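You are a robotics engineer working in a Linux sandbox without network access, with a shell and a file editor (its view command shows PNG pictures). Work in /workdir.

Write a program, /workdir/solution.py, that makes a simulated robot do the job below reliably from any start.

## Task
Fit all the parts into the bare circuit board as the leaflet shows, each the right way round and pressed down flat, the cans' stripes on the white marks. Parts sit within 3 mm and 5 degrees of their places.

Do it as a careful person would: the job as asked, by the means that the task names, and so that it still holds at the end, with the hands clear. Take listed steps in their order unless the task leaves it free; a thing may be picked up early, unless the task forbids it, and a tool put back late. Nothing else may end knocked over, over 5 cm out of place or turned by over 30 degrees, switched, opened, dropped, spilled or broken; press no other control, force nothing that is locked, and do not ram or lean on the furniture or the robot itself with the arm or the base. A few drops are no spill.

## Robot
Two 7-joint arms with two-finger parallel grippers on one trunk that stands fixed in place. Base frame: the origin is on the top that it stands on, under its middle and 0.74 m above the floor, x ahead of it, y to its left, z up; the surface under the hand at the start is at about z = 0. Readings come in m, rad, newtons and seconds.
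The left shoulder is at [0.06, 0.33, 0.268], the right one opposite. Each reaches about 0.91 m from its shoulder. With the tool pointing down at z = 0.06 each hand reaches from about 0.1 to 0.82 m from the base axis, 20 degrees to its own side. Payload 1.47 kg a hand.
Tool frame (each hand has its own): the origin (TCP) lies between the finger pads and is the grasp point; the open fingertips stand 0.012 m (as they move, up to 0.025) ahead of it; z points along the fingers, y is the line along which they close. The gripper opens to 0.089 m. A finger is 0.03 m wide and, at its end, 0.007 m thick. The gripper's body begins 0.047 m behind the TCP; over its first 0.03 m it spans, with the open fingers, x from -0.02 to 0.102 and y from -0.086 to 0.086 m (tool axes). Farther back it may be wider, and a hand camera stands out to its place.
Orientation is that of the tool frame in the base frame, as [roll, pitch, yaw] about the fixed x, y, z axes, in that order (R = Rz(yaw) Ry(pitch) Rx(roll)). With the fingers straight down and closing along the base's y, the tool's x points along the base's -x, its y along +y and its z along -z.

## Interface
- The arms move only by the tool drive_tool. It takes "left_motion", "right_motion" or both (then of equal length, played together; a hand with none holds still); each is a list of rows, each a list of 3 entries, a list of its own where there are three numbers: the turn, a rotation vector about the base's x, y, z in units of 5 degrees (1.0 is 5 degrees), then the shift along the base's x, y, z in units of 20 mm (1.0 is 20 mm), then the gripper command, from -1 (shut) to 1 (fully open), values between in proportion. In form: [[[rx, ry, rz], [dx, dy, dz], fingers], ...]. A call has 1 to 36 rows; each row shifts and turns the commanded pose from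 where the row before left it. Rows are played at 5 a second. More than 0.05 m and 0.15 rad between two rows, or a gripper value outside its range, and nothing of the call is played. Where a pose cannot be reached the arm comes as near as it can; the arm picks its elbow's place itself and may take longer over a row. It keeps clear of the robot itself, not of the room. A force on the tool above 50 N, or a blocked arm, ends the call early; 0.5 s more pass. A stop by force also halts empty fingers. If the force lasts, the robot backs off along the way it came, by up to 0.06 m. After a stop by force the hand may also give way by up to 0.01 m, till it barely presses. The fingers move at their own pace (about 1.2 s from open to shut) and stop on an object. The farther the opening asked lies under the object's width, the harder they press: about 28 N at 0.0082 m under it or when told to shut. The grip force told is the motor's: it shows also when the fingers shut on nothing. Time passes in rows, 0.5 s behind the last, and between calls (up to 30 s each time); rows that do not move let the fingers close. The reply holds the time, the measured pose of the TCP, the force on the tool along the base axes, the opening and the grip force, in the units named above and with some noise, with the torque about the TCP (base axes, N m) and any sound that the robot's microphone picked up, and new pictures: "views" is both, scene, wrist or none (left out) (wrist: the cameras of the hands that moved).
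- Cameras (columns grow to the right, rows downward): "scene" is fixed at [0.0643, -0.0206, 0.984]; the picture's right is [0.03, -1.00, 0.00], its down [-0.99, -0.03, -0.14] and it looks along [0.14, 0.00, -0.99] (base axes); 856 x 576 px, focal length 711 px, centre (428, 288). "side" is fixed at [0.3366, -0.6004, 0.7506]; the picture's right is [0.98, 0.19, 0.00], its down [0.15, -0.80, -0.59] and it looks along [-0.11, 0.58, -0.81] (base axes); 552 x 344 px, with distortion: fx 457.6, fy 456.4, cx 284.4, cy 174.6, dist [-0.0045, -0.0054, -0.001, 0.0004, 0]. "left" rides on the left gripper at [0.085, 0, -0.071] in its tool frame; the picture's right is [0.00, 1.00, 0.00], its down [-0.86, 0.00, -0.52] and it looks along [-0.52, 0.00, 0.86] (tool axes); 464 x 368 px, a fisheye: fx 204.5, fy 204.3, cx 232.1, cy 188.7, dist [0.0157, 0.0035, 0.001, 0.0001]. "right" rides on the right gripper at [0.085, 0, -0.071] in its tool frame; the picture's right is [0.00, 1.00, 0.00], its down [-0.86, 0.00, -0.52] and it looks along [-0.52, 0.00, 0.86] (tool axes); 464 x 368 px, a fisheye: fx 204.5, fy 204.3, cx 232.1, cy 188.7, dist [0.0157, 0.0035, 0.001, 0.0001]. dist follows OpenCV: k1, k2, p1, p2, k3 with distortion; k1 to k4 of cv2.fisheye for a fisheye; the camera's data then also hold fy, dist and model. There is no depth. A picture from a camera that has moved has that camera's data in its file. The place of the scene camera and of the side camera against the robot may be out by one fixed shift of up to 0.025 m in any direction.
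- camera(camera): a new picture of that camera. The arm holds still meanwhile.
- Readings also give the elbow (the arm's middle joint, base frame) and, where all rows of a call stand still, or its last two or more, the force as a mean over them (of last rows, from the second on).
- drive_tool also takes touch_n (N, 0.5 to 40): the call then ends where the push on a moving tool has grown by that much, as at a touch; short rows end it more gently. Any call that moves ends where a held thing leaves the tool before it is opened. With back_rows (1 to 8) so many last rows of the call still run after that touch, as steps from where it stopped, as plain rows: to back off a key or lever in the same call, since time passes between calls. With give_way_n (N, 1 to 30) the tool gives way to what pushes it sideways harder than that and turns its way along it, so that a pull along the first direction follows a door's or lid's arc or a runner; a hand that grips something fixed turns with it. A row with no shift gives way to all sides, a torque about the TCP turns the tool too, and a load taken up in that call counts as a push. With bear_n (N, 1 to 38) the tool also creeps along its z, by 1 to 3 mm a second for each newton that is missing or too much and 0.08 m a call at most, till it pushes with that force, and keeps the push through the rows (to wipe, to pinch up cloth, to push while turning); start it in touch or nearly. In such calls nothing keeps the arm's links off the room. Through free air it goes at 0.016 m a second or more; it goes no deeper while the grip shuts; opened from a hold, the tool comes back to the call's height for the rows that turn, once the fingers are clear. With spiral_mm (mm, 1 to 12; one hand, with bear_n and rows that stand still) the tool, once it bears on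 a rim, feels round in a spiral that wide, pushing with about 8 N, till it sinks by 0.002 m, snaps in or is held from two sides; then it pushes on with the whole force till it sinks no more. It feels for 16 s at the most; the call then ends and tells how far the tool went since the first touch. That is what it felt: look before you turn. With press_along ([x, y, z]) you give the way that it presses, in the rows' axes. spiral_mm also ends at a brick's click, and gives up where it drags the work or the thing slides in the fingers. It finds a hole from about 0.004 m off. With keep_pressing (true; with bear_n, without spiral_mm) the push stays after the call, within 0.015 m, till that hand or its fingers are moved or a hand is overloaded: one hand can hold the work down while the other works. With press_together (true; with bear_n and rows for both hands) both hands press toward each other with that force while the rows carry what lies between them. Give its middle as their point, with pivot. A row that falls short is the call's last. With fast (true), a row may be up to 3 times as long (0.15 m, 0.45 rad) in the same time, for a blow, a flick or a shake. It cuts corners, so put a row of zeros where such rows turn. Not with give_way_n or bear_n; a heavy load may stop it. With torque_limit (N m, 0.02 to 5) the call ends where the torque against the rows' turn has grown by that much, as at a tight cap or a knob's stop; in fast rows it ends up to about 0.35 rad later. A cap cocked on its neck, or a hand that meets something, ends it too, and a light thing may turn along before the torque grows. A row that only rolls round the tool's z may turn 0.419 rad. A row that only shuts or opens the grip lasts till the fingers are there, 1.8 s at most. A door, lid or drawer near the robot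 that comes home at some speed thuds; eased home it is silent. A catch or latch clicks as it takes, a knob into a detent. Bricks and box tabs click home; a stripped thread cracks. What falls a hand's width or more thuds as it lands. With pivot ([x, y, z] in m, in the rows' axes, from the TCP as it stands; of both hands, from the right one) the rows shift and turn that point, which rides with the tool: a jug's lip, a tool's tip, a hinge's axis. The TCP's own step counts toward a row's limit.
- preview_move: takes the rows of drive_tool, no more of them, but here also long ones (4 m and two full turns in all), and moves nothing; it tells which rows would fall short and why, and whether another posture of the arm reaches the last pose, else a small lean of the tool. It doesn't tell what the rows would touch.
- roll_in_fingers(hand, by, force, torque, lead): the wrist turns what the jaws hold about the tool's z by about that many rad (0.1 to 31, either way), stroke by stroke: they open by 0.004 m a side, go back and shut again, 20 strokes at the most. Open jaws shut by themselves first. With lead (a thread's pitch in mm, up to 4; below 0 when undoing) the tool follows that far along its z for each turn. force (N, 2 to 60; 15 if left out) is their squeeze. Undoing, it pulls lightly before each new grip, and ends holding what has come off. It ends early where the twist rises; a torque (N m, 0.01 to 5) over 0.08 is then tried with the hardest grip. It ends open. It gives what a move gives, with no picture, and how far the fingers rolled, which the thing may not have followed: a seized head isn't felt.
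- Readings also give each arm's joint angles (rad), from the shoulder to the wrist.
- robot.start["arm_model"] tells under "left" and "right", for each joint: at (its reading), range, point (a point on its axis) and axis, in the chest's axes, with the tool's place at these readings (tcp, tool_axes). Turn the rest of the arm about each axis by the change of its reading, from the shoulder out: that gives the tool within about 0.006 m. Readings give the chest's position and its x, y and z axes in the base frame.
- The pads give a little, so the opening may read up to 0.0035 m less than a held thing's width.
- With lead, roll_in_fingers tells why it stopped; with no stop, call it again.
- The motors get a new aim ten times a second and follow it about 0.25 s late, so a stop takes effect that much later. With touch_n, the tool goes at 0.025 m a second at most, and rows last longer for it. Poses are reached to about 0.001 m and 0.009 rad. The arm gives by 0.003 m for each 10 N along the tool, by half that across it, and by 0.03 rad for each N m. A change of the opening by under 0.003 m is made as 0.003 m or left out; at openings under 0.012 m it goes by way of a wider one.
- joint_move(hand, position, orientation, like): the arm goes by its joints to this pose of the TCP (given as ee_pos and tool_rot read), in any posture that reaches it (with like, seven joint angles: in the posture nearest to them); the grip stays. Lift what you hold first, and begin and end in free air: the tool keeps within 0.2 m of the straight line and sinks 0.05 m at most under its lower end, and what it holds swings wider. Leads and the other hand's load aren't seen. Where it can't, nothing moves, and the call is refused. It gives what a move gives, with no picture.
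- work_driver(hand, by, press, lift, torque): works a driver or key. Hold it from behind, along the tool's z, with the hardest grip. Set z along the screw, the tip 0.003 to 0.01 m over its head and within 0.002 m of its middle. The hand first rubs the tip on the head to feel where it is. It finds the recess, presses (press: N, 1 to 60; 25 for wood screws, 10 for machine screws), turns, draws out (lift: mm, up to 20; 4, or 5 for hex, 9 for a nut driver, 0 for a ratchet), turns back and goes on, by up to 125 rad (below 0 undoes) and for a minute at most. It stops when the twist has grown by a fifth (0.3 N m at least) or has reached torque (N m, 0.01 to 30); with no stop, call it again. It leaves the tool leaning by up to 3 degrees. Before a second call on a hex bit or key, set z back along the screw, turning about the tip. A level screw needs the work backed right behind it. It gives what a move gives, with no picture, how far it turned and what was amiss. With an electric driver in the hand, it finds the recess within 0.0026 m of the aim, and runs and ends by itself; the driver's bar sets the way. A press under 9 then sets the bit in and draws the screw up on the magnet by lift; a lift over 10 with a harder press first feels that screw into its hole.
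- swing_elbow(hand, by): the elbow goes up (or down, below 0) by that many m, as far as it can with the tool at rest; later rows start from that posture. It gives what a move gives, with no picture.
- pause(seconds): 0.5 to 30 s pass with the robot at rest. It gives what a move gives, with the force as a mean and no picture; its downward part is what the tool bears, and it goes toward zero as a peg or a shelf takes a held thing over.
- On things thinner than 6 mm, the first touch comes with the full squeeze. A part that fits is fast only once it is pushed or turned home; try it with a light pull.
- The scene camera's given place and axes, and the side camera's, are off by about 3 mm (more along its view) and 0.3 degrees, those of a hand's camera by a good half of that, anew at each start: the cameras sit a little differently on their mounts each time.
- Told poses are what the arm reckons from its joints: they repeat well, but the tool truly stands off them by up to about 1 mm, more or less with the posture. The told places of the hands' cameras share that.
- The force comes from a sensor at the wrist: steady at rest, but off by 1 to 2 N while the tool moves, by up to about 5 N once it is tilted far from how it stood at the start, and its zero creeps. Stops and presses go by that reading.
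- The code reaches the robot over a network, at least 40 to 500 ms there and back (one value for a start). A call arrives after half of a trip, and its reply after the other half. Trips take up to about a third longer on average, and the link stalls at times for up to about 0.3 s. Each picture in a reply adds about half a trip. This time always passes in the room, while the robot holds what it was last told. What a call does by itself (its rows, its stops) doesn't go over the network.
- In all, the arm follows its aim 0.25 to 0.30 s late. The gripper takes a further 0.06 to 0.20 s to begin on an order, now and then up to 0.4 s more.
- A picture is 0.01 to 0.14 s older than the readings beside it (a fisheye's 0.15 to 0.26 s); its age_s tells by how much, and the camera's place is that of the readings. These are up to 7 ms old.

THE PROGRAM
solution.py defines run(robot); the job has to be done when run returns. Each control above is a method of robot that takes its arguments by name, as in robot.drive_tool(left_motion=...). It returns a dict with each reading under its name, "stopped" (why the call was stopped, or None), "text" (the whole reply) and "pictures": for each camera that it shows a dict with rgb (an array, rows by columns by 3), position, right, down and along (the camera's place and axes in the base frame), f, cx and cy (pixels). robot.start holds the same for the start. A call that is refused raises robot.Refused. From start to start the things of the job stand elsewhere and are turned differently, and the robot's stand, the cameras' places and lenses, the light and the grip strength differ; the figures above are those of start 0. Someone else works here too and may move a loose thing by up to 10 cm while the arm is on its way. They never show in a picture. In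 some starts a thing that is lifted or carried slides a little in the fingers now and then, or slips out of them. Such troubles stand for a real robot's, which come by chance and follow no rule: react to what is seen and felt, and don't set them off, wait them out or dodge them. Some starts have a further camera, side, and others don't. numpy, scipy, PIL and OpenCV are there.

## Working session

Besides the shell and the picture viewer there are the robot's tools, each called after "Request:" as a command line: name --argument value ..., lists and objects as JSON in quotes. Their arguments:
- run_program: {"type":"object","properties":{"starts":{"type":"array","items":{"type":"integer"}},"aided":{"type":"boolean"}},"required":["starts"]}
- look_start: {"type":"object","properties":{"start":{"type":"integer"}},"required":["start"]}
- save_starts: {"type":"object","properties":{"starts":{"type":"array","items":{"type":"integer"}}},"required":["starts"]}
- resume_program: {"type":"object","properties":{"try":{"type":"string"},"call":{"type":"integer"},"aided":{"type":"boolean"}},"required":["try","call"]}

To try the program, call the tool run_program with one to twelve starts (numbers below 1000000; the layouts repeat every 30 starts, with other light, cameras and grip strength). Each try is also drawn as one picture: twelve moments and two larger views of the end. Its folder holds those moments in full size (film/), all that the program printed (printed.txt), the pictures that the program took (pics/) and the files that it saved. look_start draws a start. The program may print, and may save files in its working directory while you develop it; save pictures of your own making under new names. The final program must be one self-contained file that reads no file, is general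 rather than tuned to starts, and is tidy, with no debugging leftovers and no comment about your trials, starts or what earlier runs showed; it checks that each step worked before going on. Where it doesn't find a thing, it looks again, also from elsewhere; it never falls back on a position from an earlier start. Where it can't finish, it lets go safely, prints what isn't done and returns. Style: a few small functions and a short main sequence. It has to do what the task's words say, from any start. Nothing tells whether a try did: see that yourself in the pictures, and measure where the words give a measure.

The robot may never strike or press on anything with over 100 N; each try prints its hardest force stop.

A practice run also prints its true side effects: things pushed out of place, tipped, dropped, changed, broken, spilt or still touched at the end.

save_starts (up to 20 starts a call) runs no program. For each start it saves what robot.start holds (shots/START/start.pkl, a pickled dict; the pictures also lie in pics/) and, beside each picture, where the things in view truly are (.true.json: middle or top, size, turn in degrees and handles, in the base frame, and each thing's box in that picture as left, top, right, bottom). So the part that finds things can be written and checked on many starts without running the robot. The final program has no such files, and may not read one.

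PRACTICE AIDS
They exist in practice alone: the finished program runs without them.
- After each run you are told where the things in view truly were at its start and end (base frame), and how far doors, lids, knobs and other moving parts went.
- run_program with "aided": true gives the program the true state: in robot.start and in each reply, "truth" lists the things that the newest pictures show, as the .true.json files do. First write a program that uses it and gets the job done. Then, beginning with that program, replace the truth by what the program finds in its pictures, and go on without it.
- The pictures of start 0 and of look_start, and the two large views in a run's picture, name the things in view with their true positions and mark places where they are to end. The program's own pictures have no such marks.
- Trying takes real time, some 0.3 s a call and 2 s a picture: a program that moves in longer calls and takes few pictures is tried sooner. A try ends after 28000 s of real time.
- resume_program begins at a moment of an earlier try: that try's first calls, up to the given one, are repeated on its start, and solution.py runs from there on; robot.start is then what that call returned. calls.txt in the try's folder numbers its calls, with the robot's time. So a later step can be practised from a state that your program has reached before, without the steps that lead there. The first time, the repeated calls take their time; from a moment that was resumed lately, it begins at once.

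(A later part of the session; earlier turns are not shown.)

```bash
cd /workdir && cat src/a_kit.py src/b_view.py src/c_board.py
```

```text
"""Fit the parts into the circuit board in the leaflet's order, guided by the hand cameras.

Lengths are in metres, except in the drawings of the kit, which are in millimetres. A part's
frame has x to its right, y to its back and z up, from the middle of its pins on its underside;
the board's frame has the same axes, from the middle of its top.
"""
import contextlib
import copy
import functools
import itertools
from collections import namedtuple

import cv2
import numpy as np
from scipy.ndimage import gaussian_filter
from scipy.optimize import least_squares
from scipy.spatial import ConvexHull
from scipy.spatial.transform import Rotation

MM = 0.001
X, Y, Z = np.eye(3)
HUB = np.array([0.27, 0, 0.13])  # a place for the tool in easy reach of both hands, and above all parts
SHOULDERS = {1: np.array([0.06, 0.33]), -1: np.array([0.06, -0.33])}
FEET = [*SHOULDERS.values(), np.zeros(2)]  # where the two arms and the trunk stand on the bench


# ---------------------------------------------------------------- poses

def pose(place=(0, 0, 0), axes=np.eye(3)):
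    matrix = np.eye(4)
    matrix[:3, :3], matrix[:3, 3] = axes, place
    return matrix


def turn(axis, degrees):
    return Rotation.from_rotvec(np.radians(degrees) * np.asarray(axis)).as_matrix()


def turn_between(start, end):
    return Rotation.from_matrix(end[:3, :3] @ start[:3, :3].T).as_rotvec()


def nudged(frame, step, about=None):
    """The frame shifted by step[:3] and turned by step[3:] about a point, by default its origin."""
    about = frame[:3, 3] if about is None else about
    axes = Rotation.from_rotvec(step[3:]).as_matrix()
    return pose(about + step[:3] - axes @ about, axes) @ frame


def carried(frame, points):
    return np.asarray(points) @ frame[:3, :3].T + frame[:3, 3]


def unit(vectors):
    return vectors / np.linalg.norm(vectors, axis=-1, keepdims=True)


def degrees_between(start, end):
    return np.degrees(np.linalg.norm(turn_between(start, end)))


def righting(up):
    """The least turn that brings a direction upright."""
    return Rotation.align_vectors([Z], [up])[0]


inverse = np.linalg.inv


# ---------------------------------------------------------------- the kit

Solid = namedtuple("Solid", "material normals offsets faces corners")
MATERIALS = dict(black=(36, 36, 39), metal=(175, 177, 182), blue=(32, 80, 155), yellow=(185, 175, 62),
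                 green=(45, 115, 72), red=(150, 42, 48), orange=(175, 92, 33), brown=(88, 64, 58),
                 copper=(122, 72, 37), tan=(140, 128, 80), shaded=(85, 85, 88), lettering=(105, 130, 180),
                 hollow=(24, 35, 30))
SIGHTS = np.array([turn(Z, 137.5 * n) @ turn(Y, np.degrees(np.arccos(z))) @ Z
                   for n, z in enumerate(np.linspace(-0.995, 0.995, 200))])
PIN = 6 * MM


def prism(material, outline, low, high, axis=2):
    """A convex solid: an anticlockwise outline drawn out along an axis. Round sides are one face."""
    outline = np.array(outline, float)
    count = len(outline)
    sides = unit((np.roll(outline, -1, 0) - outline) @ [[0, -1], [1, 0]])
    normals = np.vstack([np.c_[sides, np.zeros(count)], -Z, Z])
    offsets = np.r_[(sides * outline).sum(1), -low, high]
    faces = np.r_[np.arange(count) * (count == 4), 4, 5]
    corners = np.array([(*point, height) for point in outline for height in (low, high)])
    return Solid(material, np.roll(normals, axis + 1, 1), offsets * MM, faces, np.roll(corners, axis + 1, 1) * MM)


def box(material, x, y, z):
    """A box; each side is given as a range, or as a width about the middle."""
    (x0, x1), (y0, y1) = (side if isinstance(side, tuple) else (-side / 2, side / 2) for side in (x, y))
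    return prism(material, [(x0, y0), (x1, y0), (x1, y1), (x0, y1)], *z)


def arc(radius, degrees=range(0, 360, 15), middle=(0, 0)):
    return middle + radius * np.c_[np.cos(np.radians(degrees)), np.sin(np.radians(degrees))]


def can(material, radius, height):
    return [prism(material, arc(radius), 0, height),
            prism("metal", arc(0.8 * radius), height - 1, height + 0.1),
            prism("metal", arc(radius + 0.2, range(-122, -57, 16)), 0.11 * height, height - 0.3)]


def hull(corners):
    planes = np.unique(ConvexHull(corners).equations.round(6), axis=0)
    return Solid(None, planes[:, :3], -planes[:, 3], np.zeros(len(planes), int), corners)


def grown(solid, margin):
    return solid._replace(offsets=solid.offsets + margin)


def gaps(points, things):
    """For each point: how far it lies outside the nearest of some things, each a convex solid and its pose."""
    return np.min([(carried(inverse(frame), points) @ solid.normals.T - solid.offsets).max(-1)
                   for solid, frame in things], axis=0)


def cast(solids, frame, origin, rays):
    """For each ray: the face that it meets first (6 numbers a solid, -1 for none) and its distance."""
    local = inverse(frame)
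    origin, rays = carried(local, origin), (rays.reshape(-1, 3) @ local[:3, :3].T).astype(np.float32)
    face, depth = np.full(len(rays), -1), np.full(len(rays), np.inf, np.float32)
    for number, solid in enumerate(solids):
        slope = solid.normals.astype(np.float32) @ rays.T + 1e-9
        distance = (solid.offsets - solid.normals @ origin).astype(np.float32)[:, None] / slope
        entries = np.where(slope < 0, distance, 0)
        entry = entries.max(0)
        hit = np.flatnonzero((entry < np.where(slope > 0, distance, np.inf).min(0)) & (entry < depth) & (entry > 0))
        face[hit], depth[hit] = 6 * number + solid.faces[entries[:, hit].argmax(0)], entry[hit]
    return face, depth


def facing_grid(middle, ahead, radius, step):
    """A square of points across a line of sight, set askew so that no edge runs along its rows."""
    across = turn(ahead, 27) @ unit(np.cross(ahead, np.eye(3)[np.abs(ahead).argmin()]))
    axes = np.array([across, np.cross(ahead, across)])
    ticks = np.arange(-radius, radius + step, step)
    return middle + np.dstack(np.meshgrid(ticks, ticks)) @ axes, axes


class Kind:
    """A kind of part: its body, its pins, and how far above its underside the fingertips go."""

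    def __init__(self, name, body, pins, tip, pin_width=1.0, rolls=False):
        self.name, self.body, self.tip, self.rolls = name, body, tip * MM, rolls
        self.pins, self.pin_width = np.array([(x, y, 0) for x, y in pins]) * MM, pin_width * MM
        self.whole = body + [box("metal", (x - pin_width / 2, x + pin_width / 2), (y - 0.5, y + 0.5), (-PIN / MM, 0))
                             for x, y in pins]
        self.materials = sorted({solid.material for solid in body})
        self.hull = hull(np.vstack([solid.corners for solid in body]))
        self.low, self.high = self.hull.corners.min(0), self.hull.corners.max(0)
        self.size, self.middle = self.high - self.low, (self.high + self.low) / 2
        self.radius = np.linalg.norm(self.hull.corners - self.middle, axis=1).max()

    def looks(self):
        """For each of the SIGHTS: evenly spread points of the body that show, their materials, and each one's area."""
        step = self.radius / 11
        materials = np.array([self.materials.index(solid.material) for solid in self.body] + [-1])
        points, shown = [], []
        for sight in SIGHTS:
            eye = self.middle + 0.15 * sight
            rays = unit(facing_grid(self.middle, -sight, self.radius, step)[0].reshape(-1, 3) - eye)
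            face, depth = cast(self.body, pose(), eye, rays)
            order = np.argsort(depth)
            points.append(eye + rays[order] * np.minimum(depth[order], 0.15 + self.radius)[:, None])
            shown.append(materials[face[order] // 6])
        count = (np.array(shown) >= 0).sum(1).max()
        return np.array(points, np.float32)[:, :count], np.array(shown)[:, :count], (step / MM) ** 2

    def rests(self):
        """The ways to rest on level ground, standing in holes first: which way is up, and the height of the middle."""
        shell, rests = hull(np.vstack([solid.corners for solid in self.whole])), []
        for height, *down in sorted(zip(shell.offsets - shell.normals @ self.middle, *shell.normals.T)):
            up = -np.array(down)
            if gaps(self.middle - height * up, [(shell, pose())]) < 0.4 * MM and all(up @ old < 0.95 for old, _ in rests):
                rests.append((up, height))
        return [(Z, self.middle[2]), *rests]

    def twins(self):
        """The turns about the middle after which the body fills nearly the same room."""
        return [pose(self.middle - axes @ self.middle, axes) for axes in Rotation.create_group("O").as_matrix()
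                if np.abs(np.abs(axes) @ self.size - self.size).max() < 2 * MM]


RELAY = Kind("relay", [box("blue", 19, 15.4, (0, 15.5)), box("lettering", 13, 2, (15, 15.6))],
             [(-6, 6), (7, 0), (-6, -6)], 3)
BUZZER = Kind("buzzer", [prism("black", arc(6), 0, 9.5), prism("metal", arc(1, range(0, 360, 45)), 9, 9.6)],
              [(-3.8, 0), (3.8, 0)], 2, rolls=True)
SMALL_TRANSFORMER = Kind("small transformer", [
    box("black", 18, 16, (0, 3)), box("blue", 19, 6, (3, 18)), box("yellow", 12.5, 14.5, (4.5, 15))],
    [(0, 6), (-6, -6), (6, -6)], 4)
TERMINAL = Kind("terminal", [box("green", 16, 12, (0, 17))]
                + [prism("metal", arc(2.3, range(0, 360, 30), (x, 0)), 16, 17.1) for x in (-3.8, 3.8)]
                + [box("hollow", (x - 2.2, x + 2.2), (-6.1, -5), (2.8, 7.3)) for x in (-3.8, 3.8)],
                [(-3.8, 0), (3.8, 0)], 4)
FILM = Kind("film capacitor", [box("red", 24.8, 9.2, (0.6, 19))], [(-11, 0), (11, 0)], 5)
FUSE = Kind("fuse", [box("orange", 19, 5, (0, 10)), box("orange", 19, 6, (10, 12.5))],
            [(-4.6, 0), (4.6, 0)], 3.5, pin_width=5)
BLACK_CAN = Kind("black can", can("black", 8, 26.3), [(0, 3.75), (0, -3.75)], 10, rolls=True)
CARD = Kind("control card", [
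    box("green", 40, 1.6, (3.5, 28)), box("black", 34, 4, (0, 3.5)),
    box("black", (-14, 2), (-3.5, -0.8), (12, 20)), box("blue", (7.5, 16.5), (-5, -0.8), (14.5, 23.5))],
    [(-15, 0), (-10, 0), (15, 0)], 16)
HEAT_SINK = Kind("heat sink", [box("metal", 56, (-3.5, -0.5), (0, 38))]
                 + [box("shaded", (x - 0.6, x + 0.6), (-0.5, 8.5), (0, 38)) for x in np.linspace(-27.4, 27.4, 11)]
                 + [box("shaded", 54, (-0.5, -0.4), (0, 37.8))]
                 + [box("black", (x - 5, x + 5), (-8, -3.5), (4, 13)) for x in (-17, 0, 17)],
                 [(-24, 0), (24, 0), (0, -7)], 22)
BROWN_CAN = Kind("brown can", can("brown", 12.5, 39.3), [(0, 5), (0, -5)], 22, rolls=True)
INDUCTOR = Kind("inductor", [box("tan", 16, 26, (0, 2))]
                + [prism("copper", arc(r, middle=(0, 19.5)), -x, x, axis=0) for r, x in ((17.6, 4), (15.3, 7.2))],
                [(0, 10), (0, -10)], 15)
LARGE_TRANSFORMER = Kind("large transformer", [
    box("black", 36, 38, (0, 4)), box("yellow", 42, 15, (1.5, 42)), box("yellow", 29, 33, (10, 34)),
    box("black", 33, 35, (34, 35.5)), box("metal", 32, 9, (41, 42.1))],
    [(-10, 16), (10, 16), (-15, -16), (-5, -16), (5, -16), (15, -16)], 18)
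STRIPED = (BLACK_CAN, BROWN_CAN)
KEYED = (RELAY, SMALL_TRANSFORMER, LARGE_TRANSFORMER)  # these look alike from front and back, but their pins don't

Site = namedtuple("Site", "name kind x y z")
LEAFLET = [  # a line for each step; within a step, the order that leaves the fingers most room
    Site("K1", RELAY, 82, -38, 0), Site("BZ", BUZZER, -26, -28, 0),
    Site("J1", TERMINAL, -84, -38, 0), Site("T2", SMALL_TRANSFORMER, -52, -38, 0),
    Site("C5", FILM, 46, -19, 0), Site("C6", FILM, 46, -42, 0),
    Site("F1", FUSE, -84, 34, 8), Site("F2", FUSE, -84, 8, 8),
    Site("C1", BLACK_CAN, -52, 40, 0), Site("C2", BLACK_CAN, -52, 16, 0), Site("C3", BLACK_CAN, -52, -8, 0),
    Site("U1", CARD, 4, -42, 0),
    Site("Q1", HEAT_SINK, -4, 44, 0), Site("Q2", HEAT_SINK, 64, 44, 0),
    Site("C4", BROWN_CAN, 46, 10, 0), Site("L1", INDUCTOR, 84, 4, 0),
    Site("T1", LARGE_TRANSFORMER, -4, 3, 0)]
MAT_TOP, BOARD_TOP = 14 * MM, 20 * MM
BOARD_SIZE = (200 * MM, 110 * MM)
HOLDER = ([box(None, 242, 146, (-20, 0))]
          + [box(None, (x - 9, x + 9), (y - 4, y + 4), (0, 6)) for x in (-106, 106) for y in (-22, 24)]
          + [box(None, (-96, -72), (y - 4, y + 4), (0, 8)) for y in (8, 34)])


def seat(site):
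    """A site's pose on the board."""
    return pose(np.array([site.x, site.y, site.z]) * MM)


PADS = np.vstack([carried(seat(site), site.kind.pins) for site in LEAFLET if not site.z])


# ---------------------------------------------------------------- pictures

def blur(image, sigma):
    return cv2.GaussianBlur(image.astype(np.float32), (0, 0), sigma)


def colour_bins(rgb):
    return (np.log1p(np.clip(rgb, 0, 255) / 12) * 15.4).astype(int) @ [48 * 48, 48, 1]


def colour_density(colours):
    counts = np.bincount(colour_bins(colours).ravel(), minlength=48 ** 3).reshape(48, 48, 48)
    return gaussian_filter((counts / counts.sum()).astype(np.float32), 1.0).ravel()


def material_density(material, ground):
    """The colours that a material takes on in light and shade, with gloss, and blurred into its ground."""
    lit = np.geomspace(0.3, 1.5, 24)[:, None] * MATERIALS[material]
    cast_on = [lit * tint for tint in (1, (1.05, 1, 0.95), (0.95, 1, 1.05), (ground / ground.mean()) ** 0.6)]
    return colour_density(np.array([(colours + gloss) * (1 - mix) + mix * ground
                                    for colours in cast_on for gloss in (-4, 5) for mix in (0, 0.02, 0.1, 0.2)]))


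def told_pose(picture):
    axes = Rotation.from_matrix(np.column_stack([picture["right"], picture["down"], picture["along"]]))
    return pose(picture["position"], axes.as_matrix())


class View:
    """A picture of a fisheye hand camera, taken with the tool at a pose; mount is the camera's pose on the tool."""

    def __init__(self, picture, tool, mount):
        self.rgb, self.dist = picture["rgb"].astype(np.float32), np.r_[1, picture["dist"]][::-1]
        self.focus, self.centre = np.array([picture["f"], picture["fy"]]), np.array([picture["cx"], picture["cy"]])
        self.tool = tool
        self.remount(mount)
        self.open = np.zeros(self.rgb.shape[:2], np.uint8)
        above_gripper = self.open[1:int(0.85 * len(self.open))]
        cv2.circle(above_gripper, self.centre.astype(int), int(0.47 * self.rgb.shape[1]), 1, -1)

    def remount(self, mount):
        frame = self.tool @ mount
        self.place, self.axes = frame[:3, 3], frame[:3, :3]
        return self

    def pixels(self, points):
        local = (points - self.place) @ self.axes
        aside = np.hypot(local[..., :1], local[..., 1:2]) + 1e-12
        angle = np.arctan2(aside, local[..., 2:])
        return self.centre + self.focus * local[..., :2] * angle * np.polyval(self.dist, angle ** 2) / aside

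    def cells(self, points):
        columns, rows = np.moveaxis(self.pixels(points).round().astype(int), -1, 0)
        return rows.clip(0, self.open.shape[0] - 1), columns.clip(0, self.open.shape[1] - 1)

    def sample(self, points):
        """The colours seen at a grid of points."""
        return cv2.remap(self.rgb, self.pixels(points).astype(np.float32), None, cv2.INTER_CUBIC)

    def covers(self, points):
        return self.open[self.cells(points)] > 0

    def without(self, things):
        """This view with known things, each a convex solid and its pose, masked out."""
        view = copy.copy(self)
        view.open = self.open.copy()
        for solid, frame in things:
            outline = cv2.convexHull(self.pixels(carried(frame, solid.corners)).round().astype(np.int32))
            cv2.fillConvexPoly(view.open, outline, 0)
        return view

    def past(self, ground, spot):
        """This view with the ground masked out where an edge of it stands between the camera and a spot."""
        view = self.without([])
        points = facing_grid(spot, unit(spot - self.place), 45 * MM, 0.3 * MM)[0].reshape(-1, 3)
        for solid, frame in ground:
            spot_out, eye_out = carried(inverse(frame), [spot, self.place]) @ solid.normals.T - solid.offsets
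            if eye_out[spot_out.argmax()] < 0:
                view.open[self.cells(points[cast([solid], frame, self.place, points - self.place)[0] >= 0])] = 0
        return view

    def against(self, kind, ground):
        """This view with its evidence: per material of a part and pixel, how much likelier the colour is on it
        than on the ground that some pixels show. A last layer is empty."""
        ground = np.vstack([self.rgb[ground][self.open[ground] > 0][::3], [90, 90, 90]])
        own = [material_density(material, np.median(ground, 0) + 1) for material in kind.materials]
        rival = colour_density(np.multiply.outer([1, 0.8, 0.6], ground)) + 0.05 * sum(own) + 1e-4
        bins, view = colour_bins(self.rgb), copy.copy(self)
        layers = [np.log(np.minimum(0.15 + (density + 5e-5) / rival, 7))[bins] * self.open for density in own]
        view.evidence = np.array(layers + [0 * layers[0]])
        return view

    def weighed(self, kind, spot):
        """This view with its evidence for a part at a spot, against the ground around it."""
        inner = 1.3 * self.focus[0] * kind.radius / np.linalg.norm(spot - self.place)
        away = np.hypot(*(np.indices(self.open.shape).T - self.pixels(spot)[::-1]).T)
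        return self.against(kind, (away > inner) & (away < inner + 30))


def agreement(kind, frames, views):
    """For each pose of a part: how well the views show its materials there, in about square millimetres."""
    points, materials, area = kind.looks
    axes, places = frames[:, :3, :3], frames[:, :3, 3]
    total = 0
    for view in views:
        eyes = np.einsum("nji,nj->ni", axes, view.place - places) - kind.middle
        sight = (eyes @ SIGHTS.T).argmax(1)
        rows, columns = view.cells(points[sight] @ axes.transpose(0, 2, 1) + places[:, None])
        total += view.evidence[materials[sight], rows, columns].sum(1)
    return total * area / len(views)


def drawing(kind, frame, view, points):
    """The picture at a grid of points, the same with each face of a part evenly shaded, the faces, and their depths."""
    seen, shown = view.sample(points), view.covers(points)
    rays = unit(points - view.place)
    face, depth = (layer.reshape(shown.shape) for layer in cast(kind.body, frame, view.place, rays))
    drawn = np.zeros_like(seen)
    for number in np.unique(face):
        mask = (face == number) & shown
        shade = blur(seen * mask[..., None], 4) / (blur(mask, 4)[..., None] + 1e-6)
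        drawn += blur(face == number, 1.5)[..., None] * shade
    return seen, drawn, face, depth


def likeness(kind, frames, views):
    """For some poses of a part at one spot: how clearly its colours show within its blurred rim, and how well
    they show all over, less what a drawing of it leaves unexplained."""
    middle = carried(frames[0], kind.middle)
    materials = np.array([kind.materials.index(solid.material) for solid in kind.body] + [-1])
    totals = np.zeros((len(frames), 4))
    for view in views:
        points, _ = facing_grid(middle, unit(middle - view.place), kind.radius + 6 * MM, 0.5 * MM)
        shown, cells = view.covers(points), view.cells(points)
        for number, frame in enumerate(frames):
            seen, drawn, face, _ = drawing(kind, frame, view, points)
            colours, core = view.evidence[(materials[face // 6], *cells)], shown & (blur(face >= 0, 2) > 0.85)
            errors = np.log1p(((seen - drawn) ** 2).mean(-1) / 40)[shown].sum()
            totals[number] += colours[core].sum(), core.sum(), colours.sum() - 2 * errors, (face >= 0).sum()
    colours, cores, scores, areas = totals.T
    return colours / (cores + 100), scores / areas.mean()


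def pin_marks(kind, frame, views, floor):
    """How well the views show thin lines where a part's pins would be seen above a floor; negative if they don't."""
    total = 0
    for view, pin in itertools.product(views, kind.pins):
        line = carried(frame, pin - np.outer(np.linspace(0.25, 0.9, 5) * PIN, Z))
        rays = line - view.place
        shown = (cast(kind.body, frame, view.place, rays)[1] > 1) & view.covers(line) & (line[:, 2] > floor)
        if shown.any():
            across = unit(np.cross(frame[:3, 2], rays[0]))
            flank = round(2.5 + abs(across @ frame[:3, 0]) * kind.pin_width / MM)
            offsets = np.outer(np.arange(-flank - 2, flank + 3) * 0.5 * MM, across)
            profile = view.sample(line[shown, None] + offsets).mean(0)
            middle = profile[flank:-flank]
            ridge = ((middle - profile[:5]) * (middle - profile[-5:])).mean(-1).max()
            total += shown.mean() * (np.log1p(max(ridge, 0) / 20) - 0.7)
    return total / len(views) / len(kind.pins)


def edge_equations(kind, frame, view):
    """Normal equations for the step of a part's pose that lays its drawn edges on the picture's."""
    step, middle = 0.35 * MM, carried(frame, kind.middle)
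    ahead = unit(middle - view.place)
    points, axes = facing_grid(middle, ahead, kind.radius + 3 * MM, step)
    seen, drawn, face, depth = drawing(kind, frame, view, points)
    depth = cv2.erode(np.minimum(depth, 9), np.ones((5, 5)))
    edges = blur(cv2.Laplacian(face.astype(np.float32), -1) != 0, 1) > 0.05
    use = edges & (depth < 9) & (blur(view.covers(points), 1.5) > 0.98)
    slope = np.stack(np.gradient(drawn, step, axis=(1, 0)), -1)[use] @ axes
    ray, error = unit(points[use] - view.place)[:, None], (drawn - seen)[use]
    slope -= (slope * ray).sum(-1, keepdims=True) / (ray @ ahead)[..., None] * ahead
    arm = view.place + ray * depth[use][:, None, None] - middle
    weight = 1 / np.sqrt(150 + (error ** 2).mean(-1, keepdims=True)) / 5
    rows = (np.concatenate([slope, np.cross(arm, slope)], -1) * weight[..., None]).reshape(-1, 6)
    return rows.T @ rows, rows.T @ (error * weight).ravel()


def in_units(spread):
    """A pose's doubt, given along (mm) and about (degrees) the base axes, in metres and radians."""
    return np.array(spread) * np.repeat([MM, np.radians(1)], 3)


def refine(kind, frame, views, spread):
    """A part's pose fitted to its edges in the views."""
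    prior, total = np.diag(in_units(spread) ** -2), np.zeros(6)
    for _ in range(14):
        matrices, sides = zip(*(edge_equations(kind, frame, view) for view in views))
        step = 1.3 * np.linalg.solve(sum(matrices) + prior, sum(sides) - prior @ total)
        frame, total = nudged(frame, step, carried(frame, kind.middle)), total + step
        if np.linalg.norm(step[:3]) + np.linalg.norm(step[3:]) * kind.radius < 0.03 * MM:
            break
    return frame


def climb(kind, frames, views, spread, keep):
    """The most agreeing of some poses, each bettered by ever smaller random steps; best first, with their scores."""
    random = np.random.default_rng(0)
    frames = frames[np.argsort(-agreement(kind, frames, views))[:keep]]
    for scale in np.geomspace(1, 0.15, 10):
        steps = scale * in_units(spread) * random.normal(size=(len(frames), 24, 6))
        steps[:, 0] = 0
        axes = Rotation.from_rotvec(steps[..., 3:].reshape(-1, 3)).as_matrix().reshape(-1, 24, 3, 3)
        trials = np.repeat(frames[:, None], 24, 1)
        trials[..., :3, :3] = axes @ trials[..., :3, :3]
        trials[..., :3, 3] += steps[..., :3] + (frames[:, None] - trials)[..., :3, :3] @ kind.middle
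        scores = agreement(kind, trials.reshape(-1, 4, 4), views).reshape(-1, 24)
        frames = trials[np.arange(len(frames)), scores.argmax(1)]
    order = np.argsort(-scores.max(1))
    return frames[order], scores.max(1)[order]


# ---------------------------------------------------------------- the board

def level_grid(middle, radius, step):
    ticks = np.arange(-round(radius / step), round(radius / step) + 1) * step
    return middle + np.dstack(np.meshgrid(ticks, ticks)) @ np.array([X, Y])


def peak(scores):
    """The best score of a map, and its (column, row) from the map's middle, to a part of a cell."""
    row, column = np.unravel_index(scores.argmax(), scores.shape)
    place = np.array([column, row], float)
    for axis, (line, at) in enumerate([(scores[row], column), (scores[:, column], row)]):
        if 0 < at < len(line) - 1:
            before, top, after = line[at - 1:at + 2]
            place[axis] += (before - after) / (2 * (before - 2 * top + after) - 1e-9)
    return scores.max(), place - (np.array(scores.shape[::-1]) - 1) / 2


def seen_pads(view, board, reach):
    """The solder pads that show within reach of where they should be, and their pixels."""
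    step = 0.2 * MM
    radius = np.linalg.norm(level_grid(0, 2.4 * MM, step), axis=-1)
    ring = blur((radius > 1 * MM) & (radius < 2.1 * MM), 3)
    found, pixels = [], []
    for pad in PADS:
        patch = carried(board, level_grid(pad, 2.4 * MM + reach, step))
        if view.covers(patch).all():
            score, place = peak(cv2.matchTemplate(view.sample(patch)[..., 0].copy(), ring, cv2.TM_CCOEFF_NORMED))
            if score > 0.6 and np.abs(place).max() * step < reach - step:
                found.append(pad)
                pixels.append(view.pixels(carried(board, pad + np.r_[place * step, 0])))
    return np.reshape(found, (-1, 3)), np.reshape(pixels, (-1, 2))


def fit_board(views, board, mount, reaches, doubt):
    """The board's pose and the camera's mount from the pads in the views, and how many pads agree.

    doubt scales how far the mount may change: 1 to calibrate, near 0 to keep it."""
    spread = doubt * np.repeat([4 * MM, np.radians(0.4)], 3)
    step = np.zeros(12)

    def moved(step):
        return nudged(board, step[:6]), nudged(mount, step[6:])

    def errors(step, seen):
        frame, camera = moved(step)
        misses = [(view.remount(camera).pixels(carried(frame, points)) - pixels).ravel()
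                  for view, (points, pixels) in zip(views, seen)]
        level = np.r_[(frame[2, 3] - BOARD_TOP) / MM, frame[:2, 2] / 0.01]
        return np.concatenate([0.3 * step[6:] / spread, 0.3 * level, *misses])

    for reach in reaches:
        seen = [seen_pads(view.remount(moved(step)[1]), moved(step)[0], reach) for view in views]
        step = least_squares(errors, step, loss="cauchy", f_scale=0.5, x_scale=MM, args=[seen]).x
    return *moved(step), int((np.abs(errors(step, seen)[9:]).reshape(-1, 2).max(1) < 0.6).sum())


def patches(views, height, test):
    """The pose and sides of each level patch at a height whose colour passes a test in all near views."""
    step = 1.5 * MM
    points = level_grid(HUB * [1, 1, 0] + height * Z, 0.54, step)
    shown, failed = np.zeros((2, *points.shape[:2]), bool)
    for view in views:
        near = view.covers(points) & (np.linalg.norm((points - view.place)[..., :2], axis=-1) < 0.22)
        shown |= near
        failed |= near & ~test(*np.moveaxis(view.sample(points), -1, 0))
    mask = (blur(shown & ~failed, 1.5) > 0.4).astype(np.uint8)
    for outline in cv2.findContours(mask, cv2.RETR_EXTERNAL, cv2.CHAIN_APPROX_SIMPLE)[0]:
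        centre, sides, angle = cv2.minAreaRect(outline)
        axes = turn(Z, angle + 90 * (sides[0] < sides[1]))
        yield pose(points[0, 0] + np.r_[centre, 0] * step, axes), np.sort(sides)[::-1] * step


def find_board(view, mount):
    """The bare board's pose, from its green face and its pads; None if it doesn't show."""
    for frame, sides in patches([view], BOARD_TOP, lambda r, g, b: (g > 1.2 * b) & (g > 1.5 * r)):
        if np.abs(sides - BOARD_SIZE).max() < 12 * MM:
            fits = [fit_board([view], frame @ pose(axes=turn(Z, half)), mount, (4 * MM, 2 * MM), 0.01)
                    for half in (0, 180)]
            board, _, count = max(fits, key=lambda fit: fit[2])
            if count >= 10:
                return board
    return None


def find_mats(views):
    """The mats as solids with their poses, with a margin for their dim edges."""
    return [(box(None, *sides / MM + 5, (-MAT_TOP / MM, 0)), frame)
            for frame, sides in patches(views, MAT_TOP, lambda r, g, b: (r > 1.25 * g) & (b > 0.95 * g))
            if sides.min() > 0.08]
```

```bash
cd /workdir && cat src/d_find.py src/e_hand.py
```

```text
# ---------------------------------------------------------------- finding parts

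def views_of(kind, spot, views):
    """The nearest views that show a spot, weighed for a part there."""
    away = {view: np.linalg.norm(view.place - spot) for view in views if view.covers(spot)}
    near = [view for view in sorted(away, key=away.get)[:4] if away[view] < 1.35 * min(away.values())]
    return [view.weighed(kind, spot) for view in near]


def likely_spots(kind, views, points, allowed, count):
    """The allowed points of a grid around which the views show most of a kind's materials."""
    total, weights = 0, 1e-9
    for view in views:
        cells = view.cells(points)
        weight = view.open[cells] / np.linalg.norm(points - view.place, axis=-1) ** 4
        evidence = view.against(kind, view.cells(points[allowed])).evidence.max(0)[cells]
        total, weights = total + weight * evidence, weights + weight
    size = kind.radius / np.linalg.norm(points[0, 1] - points[0, 0])
    total = blur(total / weights * allowed, 0.4 * size)
    tops = (total == cv2.dilate(total, np.ones((int(size) * 2 + 1,) * 2))) & (total > 0.1)
    return points[tops][np.argsort(-total[tops])[:count]]


def placings(kind, directions, middle, reach):
    """A part in some directions, with its middle at or near a point."""
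    ticks = (-reach, 0, reach)
    return np.array([pose(middle + [x, y, 0] - axes @ kind.middle, axes)
                     for axes in directions for x in ticks for y in ticks])


def all_round(directions):
    return [turn(Z, yaw) @ axes for yaw in range(0, 360, 15) for axes in directions]


def showing(kind, score):
    """A score as a share of what a part gets that shows clearly."""
    _, materials, area = kind.looks
    return score / (1.9 * area * (materials >= 0).sum(1).mean())


def stand_at(kind, spot, views, board):
    """A part that stands in a mat near a spot: its best pose that faces as the board does and its best of all,
    and how well each shows."""
    middle = np.r_[spot[:2], board[2, 3] - BOARD_TOP + MAT_TOP + kind.middle[2]]
    square = turn(Z, np.degrees(np.arctan2(board[1, 0], board[0, 0])))
    guesses = placings(kind, all_round([square]), middle, 0.25 * kind.radius)
    climbs = [climb(kind, guesses[:9], views, (2, 2, 0, 0, 0, 0), 3), climb(kind, guesses, views, (2, 2, 0, 0, 0, 8), 6)]
    return [frames[0] for frames, _ in climbs], np.array([showing(kind, scores[0]) for _, scores in climbs])


def find_standing(kind, views, mats, board):
    """The rough pose of a part that stands in a mat; None if none shows."""
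    points = level_grid(HUB * [1, 1, 0] + (MAT_TOP + 0.7 * kind.size[2]) * Z, 0.54, 3 * MM)
    on_mat = gaps(points * [1, 1, 0] + MAT_TOP * Z, mats) < 5 * MM
    best, found = 0.15, None
    for spot in likely_spots(kind, views, points, on_mat, 4):
        near = views_of(kind, spot, views)
        if near:
            frames, scores = stand_at(kind, spot, near, board)
            if scores.max() > best:
                best, found = scores.max(), frames[int(scores[1] > scores[0] + 0.15)]
    return found


def confirm_standing(kind, seen, view, board):
    """The exact pose of a part that was seen in a mat, from a close view; None if it isn't there.
    It is taken to face as the board does unless the view shows that it doesn't."""
    middle = carried(seen, kind.middle)
    views, ahead = [view.weighed(kind, middle)], unit((middle - view.place) * [1, 1, 0])
    (square, free), _ = stand_at(kind, middle, views, board)
    steps = max(round(kind.radius / (12 * MM)), 1)
    frames = [refine(kind, free, views, (2, 2, 0.01, 0.01, 0.01, 10))]
    frames += [refine(kind, pose(step * 2.5 * MM * ahead) @ square, views, (2, 2, 0.01, 0.01, 0.01, 0.01))
               for step in range(-steps, steps + 1)]
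    colours, scores = likeness(kind, frames, views)
    scores[0] -= 0.2
    best = scores.argmax()
    return frames[best] if colours[best] > 0.1 else None


def roll_of_can(kind, frame, view):
    """The pose of a can in the fingers, which may have rolled and slid down in them."""
    views = [view.weighed(kind, carried(frame, kind.middle))]
    guesses = [frame @ pose(-slide * MM * Z, turn(Z, roll)) for slide in range(-1, 9) for roll in range(-60, 61, 4)]
    frames, _ = climb(kind, np.array(guesses), views, (0, 0, 1, 0, 0, 3), 4)
    return refine(kind, frames[0], views, (0.3, 0.3, 3, 0.1, 0.1, 10))


def ground_under(points, ground):
    """The height of the ground under some points."""
    tops = [carried(frame, solid.corners)[:, 2].max() for solid, frame in ground]
    return np.max([top * (gaps(points * [1, 1, 0] + (top - 2 * MM) * Z, [thing]) < 0)
                   for top, thing in zip(tops, ground)], axis=0)


def lie_at(kind, middle, views, keep):
    """Poses of a part that lies in any way about a point, the most agreeing first, and their scores."""
    guesses = placings(kind, all_round([righting(up).as_matrix() for up, _ in kind.rests]), middle, 0.25 * kind.radius)
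    best = agreement(kind, guesses, views).reshape(-1, 9).argmax(1)
    return climb(kind, guesses[best + 9 * np.arange(len(best))], views, (2, 2, 2, 6, 6, 8), keep)


def find_lying(kind, views, ground, board):
    """The places in front of the robot where a part seems to lie, the likeliest first."""
    points = level_grid(HUB * [1, 1, 0], 0.54, 3 * MM)
    off_robot = np.min([np.linalg.norm(points[..., :2] - foot, axis=-1) for foot in FEET], axis=0) > 0.075
    in_reach = off_robot & (np.abs(points[..., 0] - HUB[0]) < 0.22)
    on_board = (np.abs(carried(inverse(board), points)[..., :2]) < np.array(BOARD_SIZE) / 2).all(-1)
    height = ground_under(points, ground)
    surface = np.digitize(height, [MAT_TOP / 2, (MAT_TOP + BOARD_TOP) / 2]) + on_board  # bench, mat, holder or board
    points[..., 2], found = height + kind.size.min() / 2, []
    for number in np.unique(surface):
        for spot in likely_spots(kind, views, points, in_reach & (surface == number), 3):
            near = views_of(kind, spot, views)
            if near:
                frames, scores = lie_at(kind, spot, near, 8)
                found.append((showing(kind, scores[0]), *carried(frames[0], kind.middle)))
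    return [np.array(middle) for score, *middle in sorted(found, reverse=True) if score > 0.15]


def middle_of(kind, spot, views):
    """The point near a spot at which the views agree in showing a kind's materials."""
    points = np.array([level_grid(spot + rise * MM * Z, 25 * MM, 2.5 * MM) for rise in range(-10, 40, 2)])
    sigma = 0.4 * views[0].focus[0] * kind.radius / np.linalg.norm(views[0].place - spot)
    total = sum(blur(view.evidence[:-1].max(0), sigma)[view.cells(points)] for view in views)
    return points.reshape(-1, 3)[total.argmax()]


def settled(kind, frame, ground):
    """A part's pose laid flat on the ground, in the nearest of its rests."""
    middle = carried(frame, kind.middle)
    height = middle[2] - ground_under(middle, ground)
    up, rest = max(kind.rests, key=lambda rest: rest[0] @ frame[2, :3] - abs(rest[1] - height))
    return nudged(frame, np.r_[0, 0, rest - height, righting(frame[:3, :3] @ up).as_rotvec()], middle)


def best_pose(kind, frames, bonus, views, floor):
    """The likeliest of some poses of a lying part, by its look, its pins and a bonus for each, and how well its
    colours show there. Only its pins tell how a buzzer has rolled."""
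    pins = functools.partial(pin_marks, kind, views=views, floor=floor)
    rolls = [pose(axes=turn(Z, angle)) for angle in range(0, 180, 6 if kind is BUZZER else 180)]
    frames = [max((frame @ roll for roll in rolls), key=pins) for frame in frames]
    colours, scores = likeness(kind, frames, views)
    best = np.argmax(scores + bonus + [0.3 * np.tanh(2 * pins(frame)) for frame in frames])
    return frames[best], colours[best]


def confirm_lying(kind, spot, views, ground):
    """The exact pose of a part that lies near a spot, from close views, and how well its colours show there.
    It is taken to lie flat unless the views show that it doesn't."""
    views, floor = [view.past(ground, spot).weighed(kind, spot) for view in views], ground_under(spot, ground)
    telling, distinct = np.s_[:3, 2:3] if kind is BUZZER else np.s_[:3, :3], []
    for frame in lie_at(kind, middle_of(kind, spot, views), views, 200 if kind is BUZZER else 60)[0]:
        if len(distinct) < 10 and all((frame * other)[telling].sum(0).min() < 0.87 for other in distinct):
            distinct.append(frame)
    frames = [refine(kind, frame, views, (3, 3, 3, 10, 10, 10)) for frame in distinct]
    frames += [refine(kind, settled(kind, frame, ground), views, (3, 3, 0.3, 0.01, 0.01, 10)) for frame in frames]
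    frame, _ = best_pose(kind, frames, np.repeat([0, 0.1], len(distinct)), views, floor)
    twins = [refine(kind, frame @ twin, views, (1, 1, 0.5, 0.01, 0.01, 3)) for twin in kind.twins]
    return best_pose(kind, twins, 0, views, floor)


def confirm_held(kind, frame, ahead, views):
    """The exact pose of a part in the other hand, which points ahead; the part may have slid, and a can rolled."""
    views = [view.weighed(kind, carried(frame, kind.middle)) for view in views]
    guesses = [pose(slide * MM * ahead) @ frame @ pose(axes=turn(Z, roll))
               for slide in range(-2, 12, 2) for roll in range(0, 360, 8 if kind in STRIPED else 360)]
    frames, _ = climb(kind, np.array(guesses), views, (1, 1, 1, 1.5, 1.5, 1.5), 6)
    return refine(kind, frames[0], views, (2, 2, 2, 4, 4, 4))


# ---------------------------------------------------------------- the hands

DOWN = turn(Y, 180)
WIDEST = 89 * MM
PARKED = [0.6, -0.9, -0.87, 2.2, -0.64, 1.6, -2.35]  # joint angles that turn a shoulder out of the other arm's way
EASY = (35, 300)  # the headings that leave the wrist some room to turn either way
Grip = namedtuple("Grip", "kind held width")  # held: the part's pose in the tool's frame


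class Trouble(Exception):
    """A step did not go as planned."""


class Astray(Trouble):
    """A hand did not get where it was sent."""


def pointing_down(place, yaw=0, pitch=0):
    return pose(place, turn(Z, yaw) @ turn(Y, pitch) @ DOWN)


def backed(tool, distance):
    return tool @ pose(-distance * Z)


def yaw_of(tool):
    _, _, z, w = Rotation.from_matrix(tool[:3, :3] @ DOWN.T).as_quat()
    return np.degrees(2 * np.arctan2(z, w))


def raised(tool):
    """The tool drawn back along its fingers to the height at which it travels."""
    return backed(tool, max(HUB[2] - tool[2, 3], 0) / max(-tool[2, 2], 0.5))


def fingertip(opening):
    """How far the fingertips stand ahead of the tool's origin."""
    return np.interp(opening / MM, [30, 45, 60, 89], [25, 23.7, 21, 12.5]) * MM


def fingers(opening, stroke=0):
    """The fingers' pads, shanks and links in the tool's frame, with the room they need to open by a stroke."""
    tip, half = fingertip(opening) / MM, opening / MM / 2
    return [box(None, width, (side * half, side * (half + thick + stroke / MM / 2))[::side], (tip - back, tip - front))
            for side in (1, -1)
            for width, thick, front, back in ((30, 7, 0, 38), (19, 13, 6.5, 38), (22, 19, 38, 50), (26, 36, 50, 70))]


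class Hand:
    """One arm: its readings, the pose it was last sent to, its camera's mount, and the board as it sees it."""

    def __init__(self, robot, name, side):
        self.robot, self.name, self.side = robot, name, side
        self.board, self.grip, self.asked, self.snapped = None, None, WIDEST, False
        self.rest = pointing_down([0.33, 0.55 * side, 0.30], 50 * side)
        self.read(robot.start)
        self.aim = self.tool
        self.mount = inverse(self.tool) @ told_pose(robot.start["pictures"][name])

    def read(self, reply):
        axes = Rotation.from_euler("xyz", reply[self.name + "_tool_rot"]).as_matrix()
        self.tool = pose(reply[self.name + "_ee_pos"], axes)
        self.force, self.opening = np.array(reply[self.name + "_contact_force"]), reply[self.name + "_opening"]
        self.joints = np.array(reply[self.name + "_joint angles"])
        self.snapped |= "snap" in reply.get("text", "")

    def rows(self, goals, pace, turning):
        rows, fingers_at = [], float(np.clip(2 * self.asked / WIDEST - 1, -1, 1))
        for start, goal in zip([self.aim, *goals], goals):
            shift, angle = goal[:3, 3] - start[:3, 3], np.degrees(turn_between(start, goal))
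            count = int(max(np.linalg.norm(shift) / pace, np.linalg.norm(angle) / turning)) + 1
            rows += [[(angle / 5 / count).tolist(), (shift / 0.02 / count).tolist(), fingers_at]] * count
        return rows

    def drive(self, goals, pace=40 * MM, **options):
        """Go through some poses; the reply is returned. A part that leaves the fingers is a trouble."""
        rows = self.rows(goals, pace, 8)
        for first in range(0, len(rows), 36):
            reply = self.robot.drive_tool(**{self.name + "_motion": rows[first:first + 36]}, **options)
            cut_short = reply["stopped"] or "out of reach" in reply["text"]
            if cut_short:
                break
        self.read(reply)
        self.aim = self.tool if cut_short else goals[-1]
        if self.grip and self.opening < max(self.grip.width - 5 * MM, 1 * MM):
            self.grip = None
            raise Trouble("the part slipped out of the fingers")
        return reply

    def move(self, *goals, pace=40 * MM, **options):
        """Go through some poses in free air, and check the arrival."""
        self.drive(goals, pace, **options)
        if np.linalg.norm((self.aim - self.tool)[:3, 3]) > 2 * MM:
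            self.drive([self.aim] * 3)
        give = (0.7 + 0.4 * max(np.linalg.norm(self.force) - 3, 0)) * MM  # by how much the aim can differ from the tool
        shift, angle = (self.aim - self.tool)[:3, 3], turn_between(self.tool, self.aim)
        self.aim = nudged(self.tool, np.r_[shift.clip(-give, give), angle.clip(-0.006, 0.006)])
        if np.linalg.norm((goals[-1] - self.tool)[:3, 3]) > 5 * MM or degrees_between(self.tool, goals[-1]) > 3.5:
            raise Astray(f"the {self.name} hand did not get where it was sent")

    def bearing(self, place):
        """The direction of a place from the shoulder, in degrees toward the arm's own side."""
        out = place[:2] - SHOULDERS[self.side]
        return self.side * np.degrees(np.arctan2(out[1], out[0]))

    def heading(self, tool):
        """The tool's yaw from the arm's own direction, in degrees along the range that the wrist can turn."""
        return (self.side * yaw_of(tool) - self.bearing(tool[:3, 3]) + 15) % 360 - 15

    def headed(self, place, heading):
        return pointing_down(place, self.side * (heading + self.bearing(place)))

    def route(self, goal, hub=HUB):
        """Up, across with the fingers down, and down; a large turn is made at a hub, the way the wrist allows."""
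        start = self.aim
        first, last = (self.heading(tool) + self.bearing(tool[:3, 3]) - self.bearing(hub) for tool in (start, goal))
        turning = [self.headed(hub, heading) for heading in np.linspace(first, last, 4).clip(*EASY)]
        leave, arrive = (pointing_down(raised(tool)[:3, 3], yaw_of(tool)) for tool in (start, goal))
        return [raised(start), leave, *(turning if abs(last - first) > 100 else []), arrive, raised(goal), goal]

    def swing_to(self, tool, joints):
        """Rise, and go by the joints to a high pose, in the posture nearest to some angles."""
        self.drive([pose(max(0.24 - self.tool[2, 3], 0) * Z) @ self.tool])
        angles = Rotation.from_matrix(tool[:3, :3]).as_euler("xyz").tolist()
        try:
            reply = self.robot.joint_move(hand=self.name, position=tool[:3, 3].tolist(), orientation=angles, like=joints)
        except self.robot.Refused as refusal:
            raise Astray(f"the {self.name} arm could not change its posture") from refusal
        self.read(reply)
        self.aim = self.tool

    def travel(self, goal):
        """Go to a far pose; where a joint comes to its end on the way, start anew with the elbow up."""
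        try:
            self.move(*self.route(goal))
        except Astray:
            if np.abs(self.joints[::2]).max() < 3:
                raise
            out, heading = goal[:2, 3] - SHOULDERS[self.side], np.clip(self.heading(goal), *EASY)
            place = np.r_[goal[:2, 3] - max(np.linalg.norm(out) - 0.55, 0) * unit(out), 0.24]
            elbow_up = [-11 - self.bearing(place), 0, 0, 130, 0, 60, heading - 175]
            self.swing_to(self.headed(place, heading), np.radians(elbow_up).tolist())
            self.move(*self.route(goal))

    def roll_to(self, goal):
        """Go to a pose close by, rolling about the tool's axis the way the wrist allows."""
        roll = self.side * (self.heading(self.aim) - self.heading(goal))
        self.move(*(self.aim @ pose(axes=turn(Z, roll * part)) for part in (1 / 3, 2 / 3)), goal)

    def park(self):
        """Go out of the other arm's way."""
        if np.linalg.norm((self.tool - self.rest)[:3, 3]) > 0.02:
            with contextlib.suppress(Astray):
                self.move(*self.route(self.rest, np.array([0.30, 0.17 * self.side, 0.27])))
            if np.abs(self.joints - PARKED).max() > 0.35:
                self.swing_to(self.rest, PARKED)

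    def strain(self, tool):
        """How awkward a pose is: with the arm folded or stretched, the gripper near a foot, or the wrist wound up."""
        out, wrist = np.linalg.norm(carried(tool, [0 * Z, -0.3 * Z])[:, :2] - SHOULDERS[self.side], axis=1)
        folded = 3 * max(0.25 - out, 0) + 15 * np.linalg.norm(tool[:2, 2]) * max(0.3 - wrist, 0)
        outline = carried(tool, [(0.1, 0, -0.07), (0, 0.086, -0.07), (0, -0.086, -0.07)])[:, None, :2]
        camera, *sides = np.linalg.norm(outline - FEET, axis=-1).min(1)
        crowded = 5 * max(0.13 - camera, 0) + 20 * max(0.1 - min(camera, *sides), 0)
        wound = not EASY[0] - 10 < self.heading(tool) < EASY[1] + 10
        return folded + max(out - 0.62, 0) + crowded + 0.15 * wound

    def can_reach(self, goal):
        try:
            rows = self.rows(self.route(goal), 1, 179)
            text = self.robot.preview_move(**{self.name + "_motion": rows})["text"]
        except self.robot.Refused:
            return False
        return "every row is in reach" in text or ("joint 1" in text and "another posture" in text)

    def open(self, width):
        self.grip, self.asked = None, width
        self.drive([self.aim])

    def close_on(self, frame, grip, flat=False):
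        """Go in over a part at a pose, feeling for what may be in the way, and close the fingers on it.
        For a flat part they go on till they touch the ground."""
        tool = frame @ inverse(grip.held)
        self.move(backed(tool, 8 * MM), pace=10 * MM, touch_n=8)
        if flat:
            self.drive([backed(tool, -4 * MM)], pace=1.2 * MM, touch_n=3)
        else:
            self.move(tool, pace=2 * MM, touch_n=5)
        self.open(0)
        if abs(self.opening - grip.width) > 4 * MM:
            self.open(min(max(self.opening, grip.width) + 8 * MM, WIDEST))
            raise Trouble("the fingers did not close on the part as planned")
        short = carried(inverse(self.tool), tool[:3, 3]) * [1, 0, 1]
        self.grip = Grip(grip.kind, pose(short) @ grip.held, self.opening)

    def fingers(self):
        return [(solid, self.tool) for solid in fingers(max(self.opening, 0))]

    def look(self):
        """A picture of the hand's camera once the arm has settled, without the fingers."""
        self.drive([self.aim] * 3)
        picture = self.robot.camera(camera=self.name)["pictures"][self.name]
        return View(picture, self.tool, self.mount).without(self.fingers())
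```

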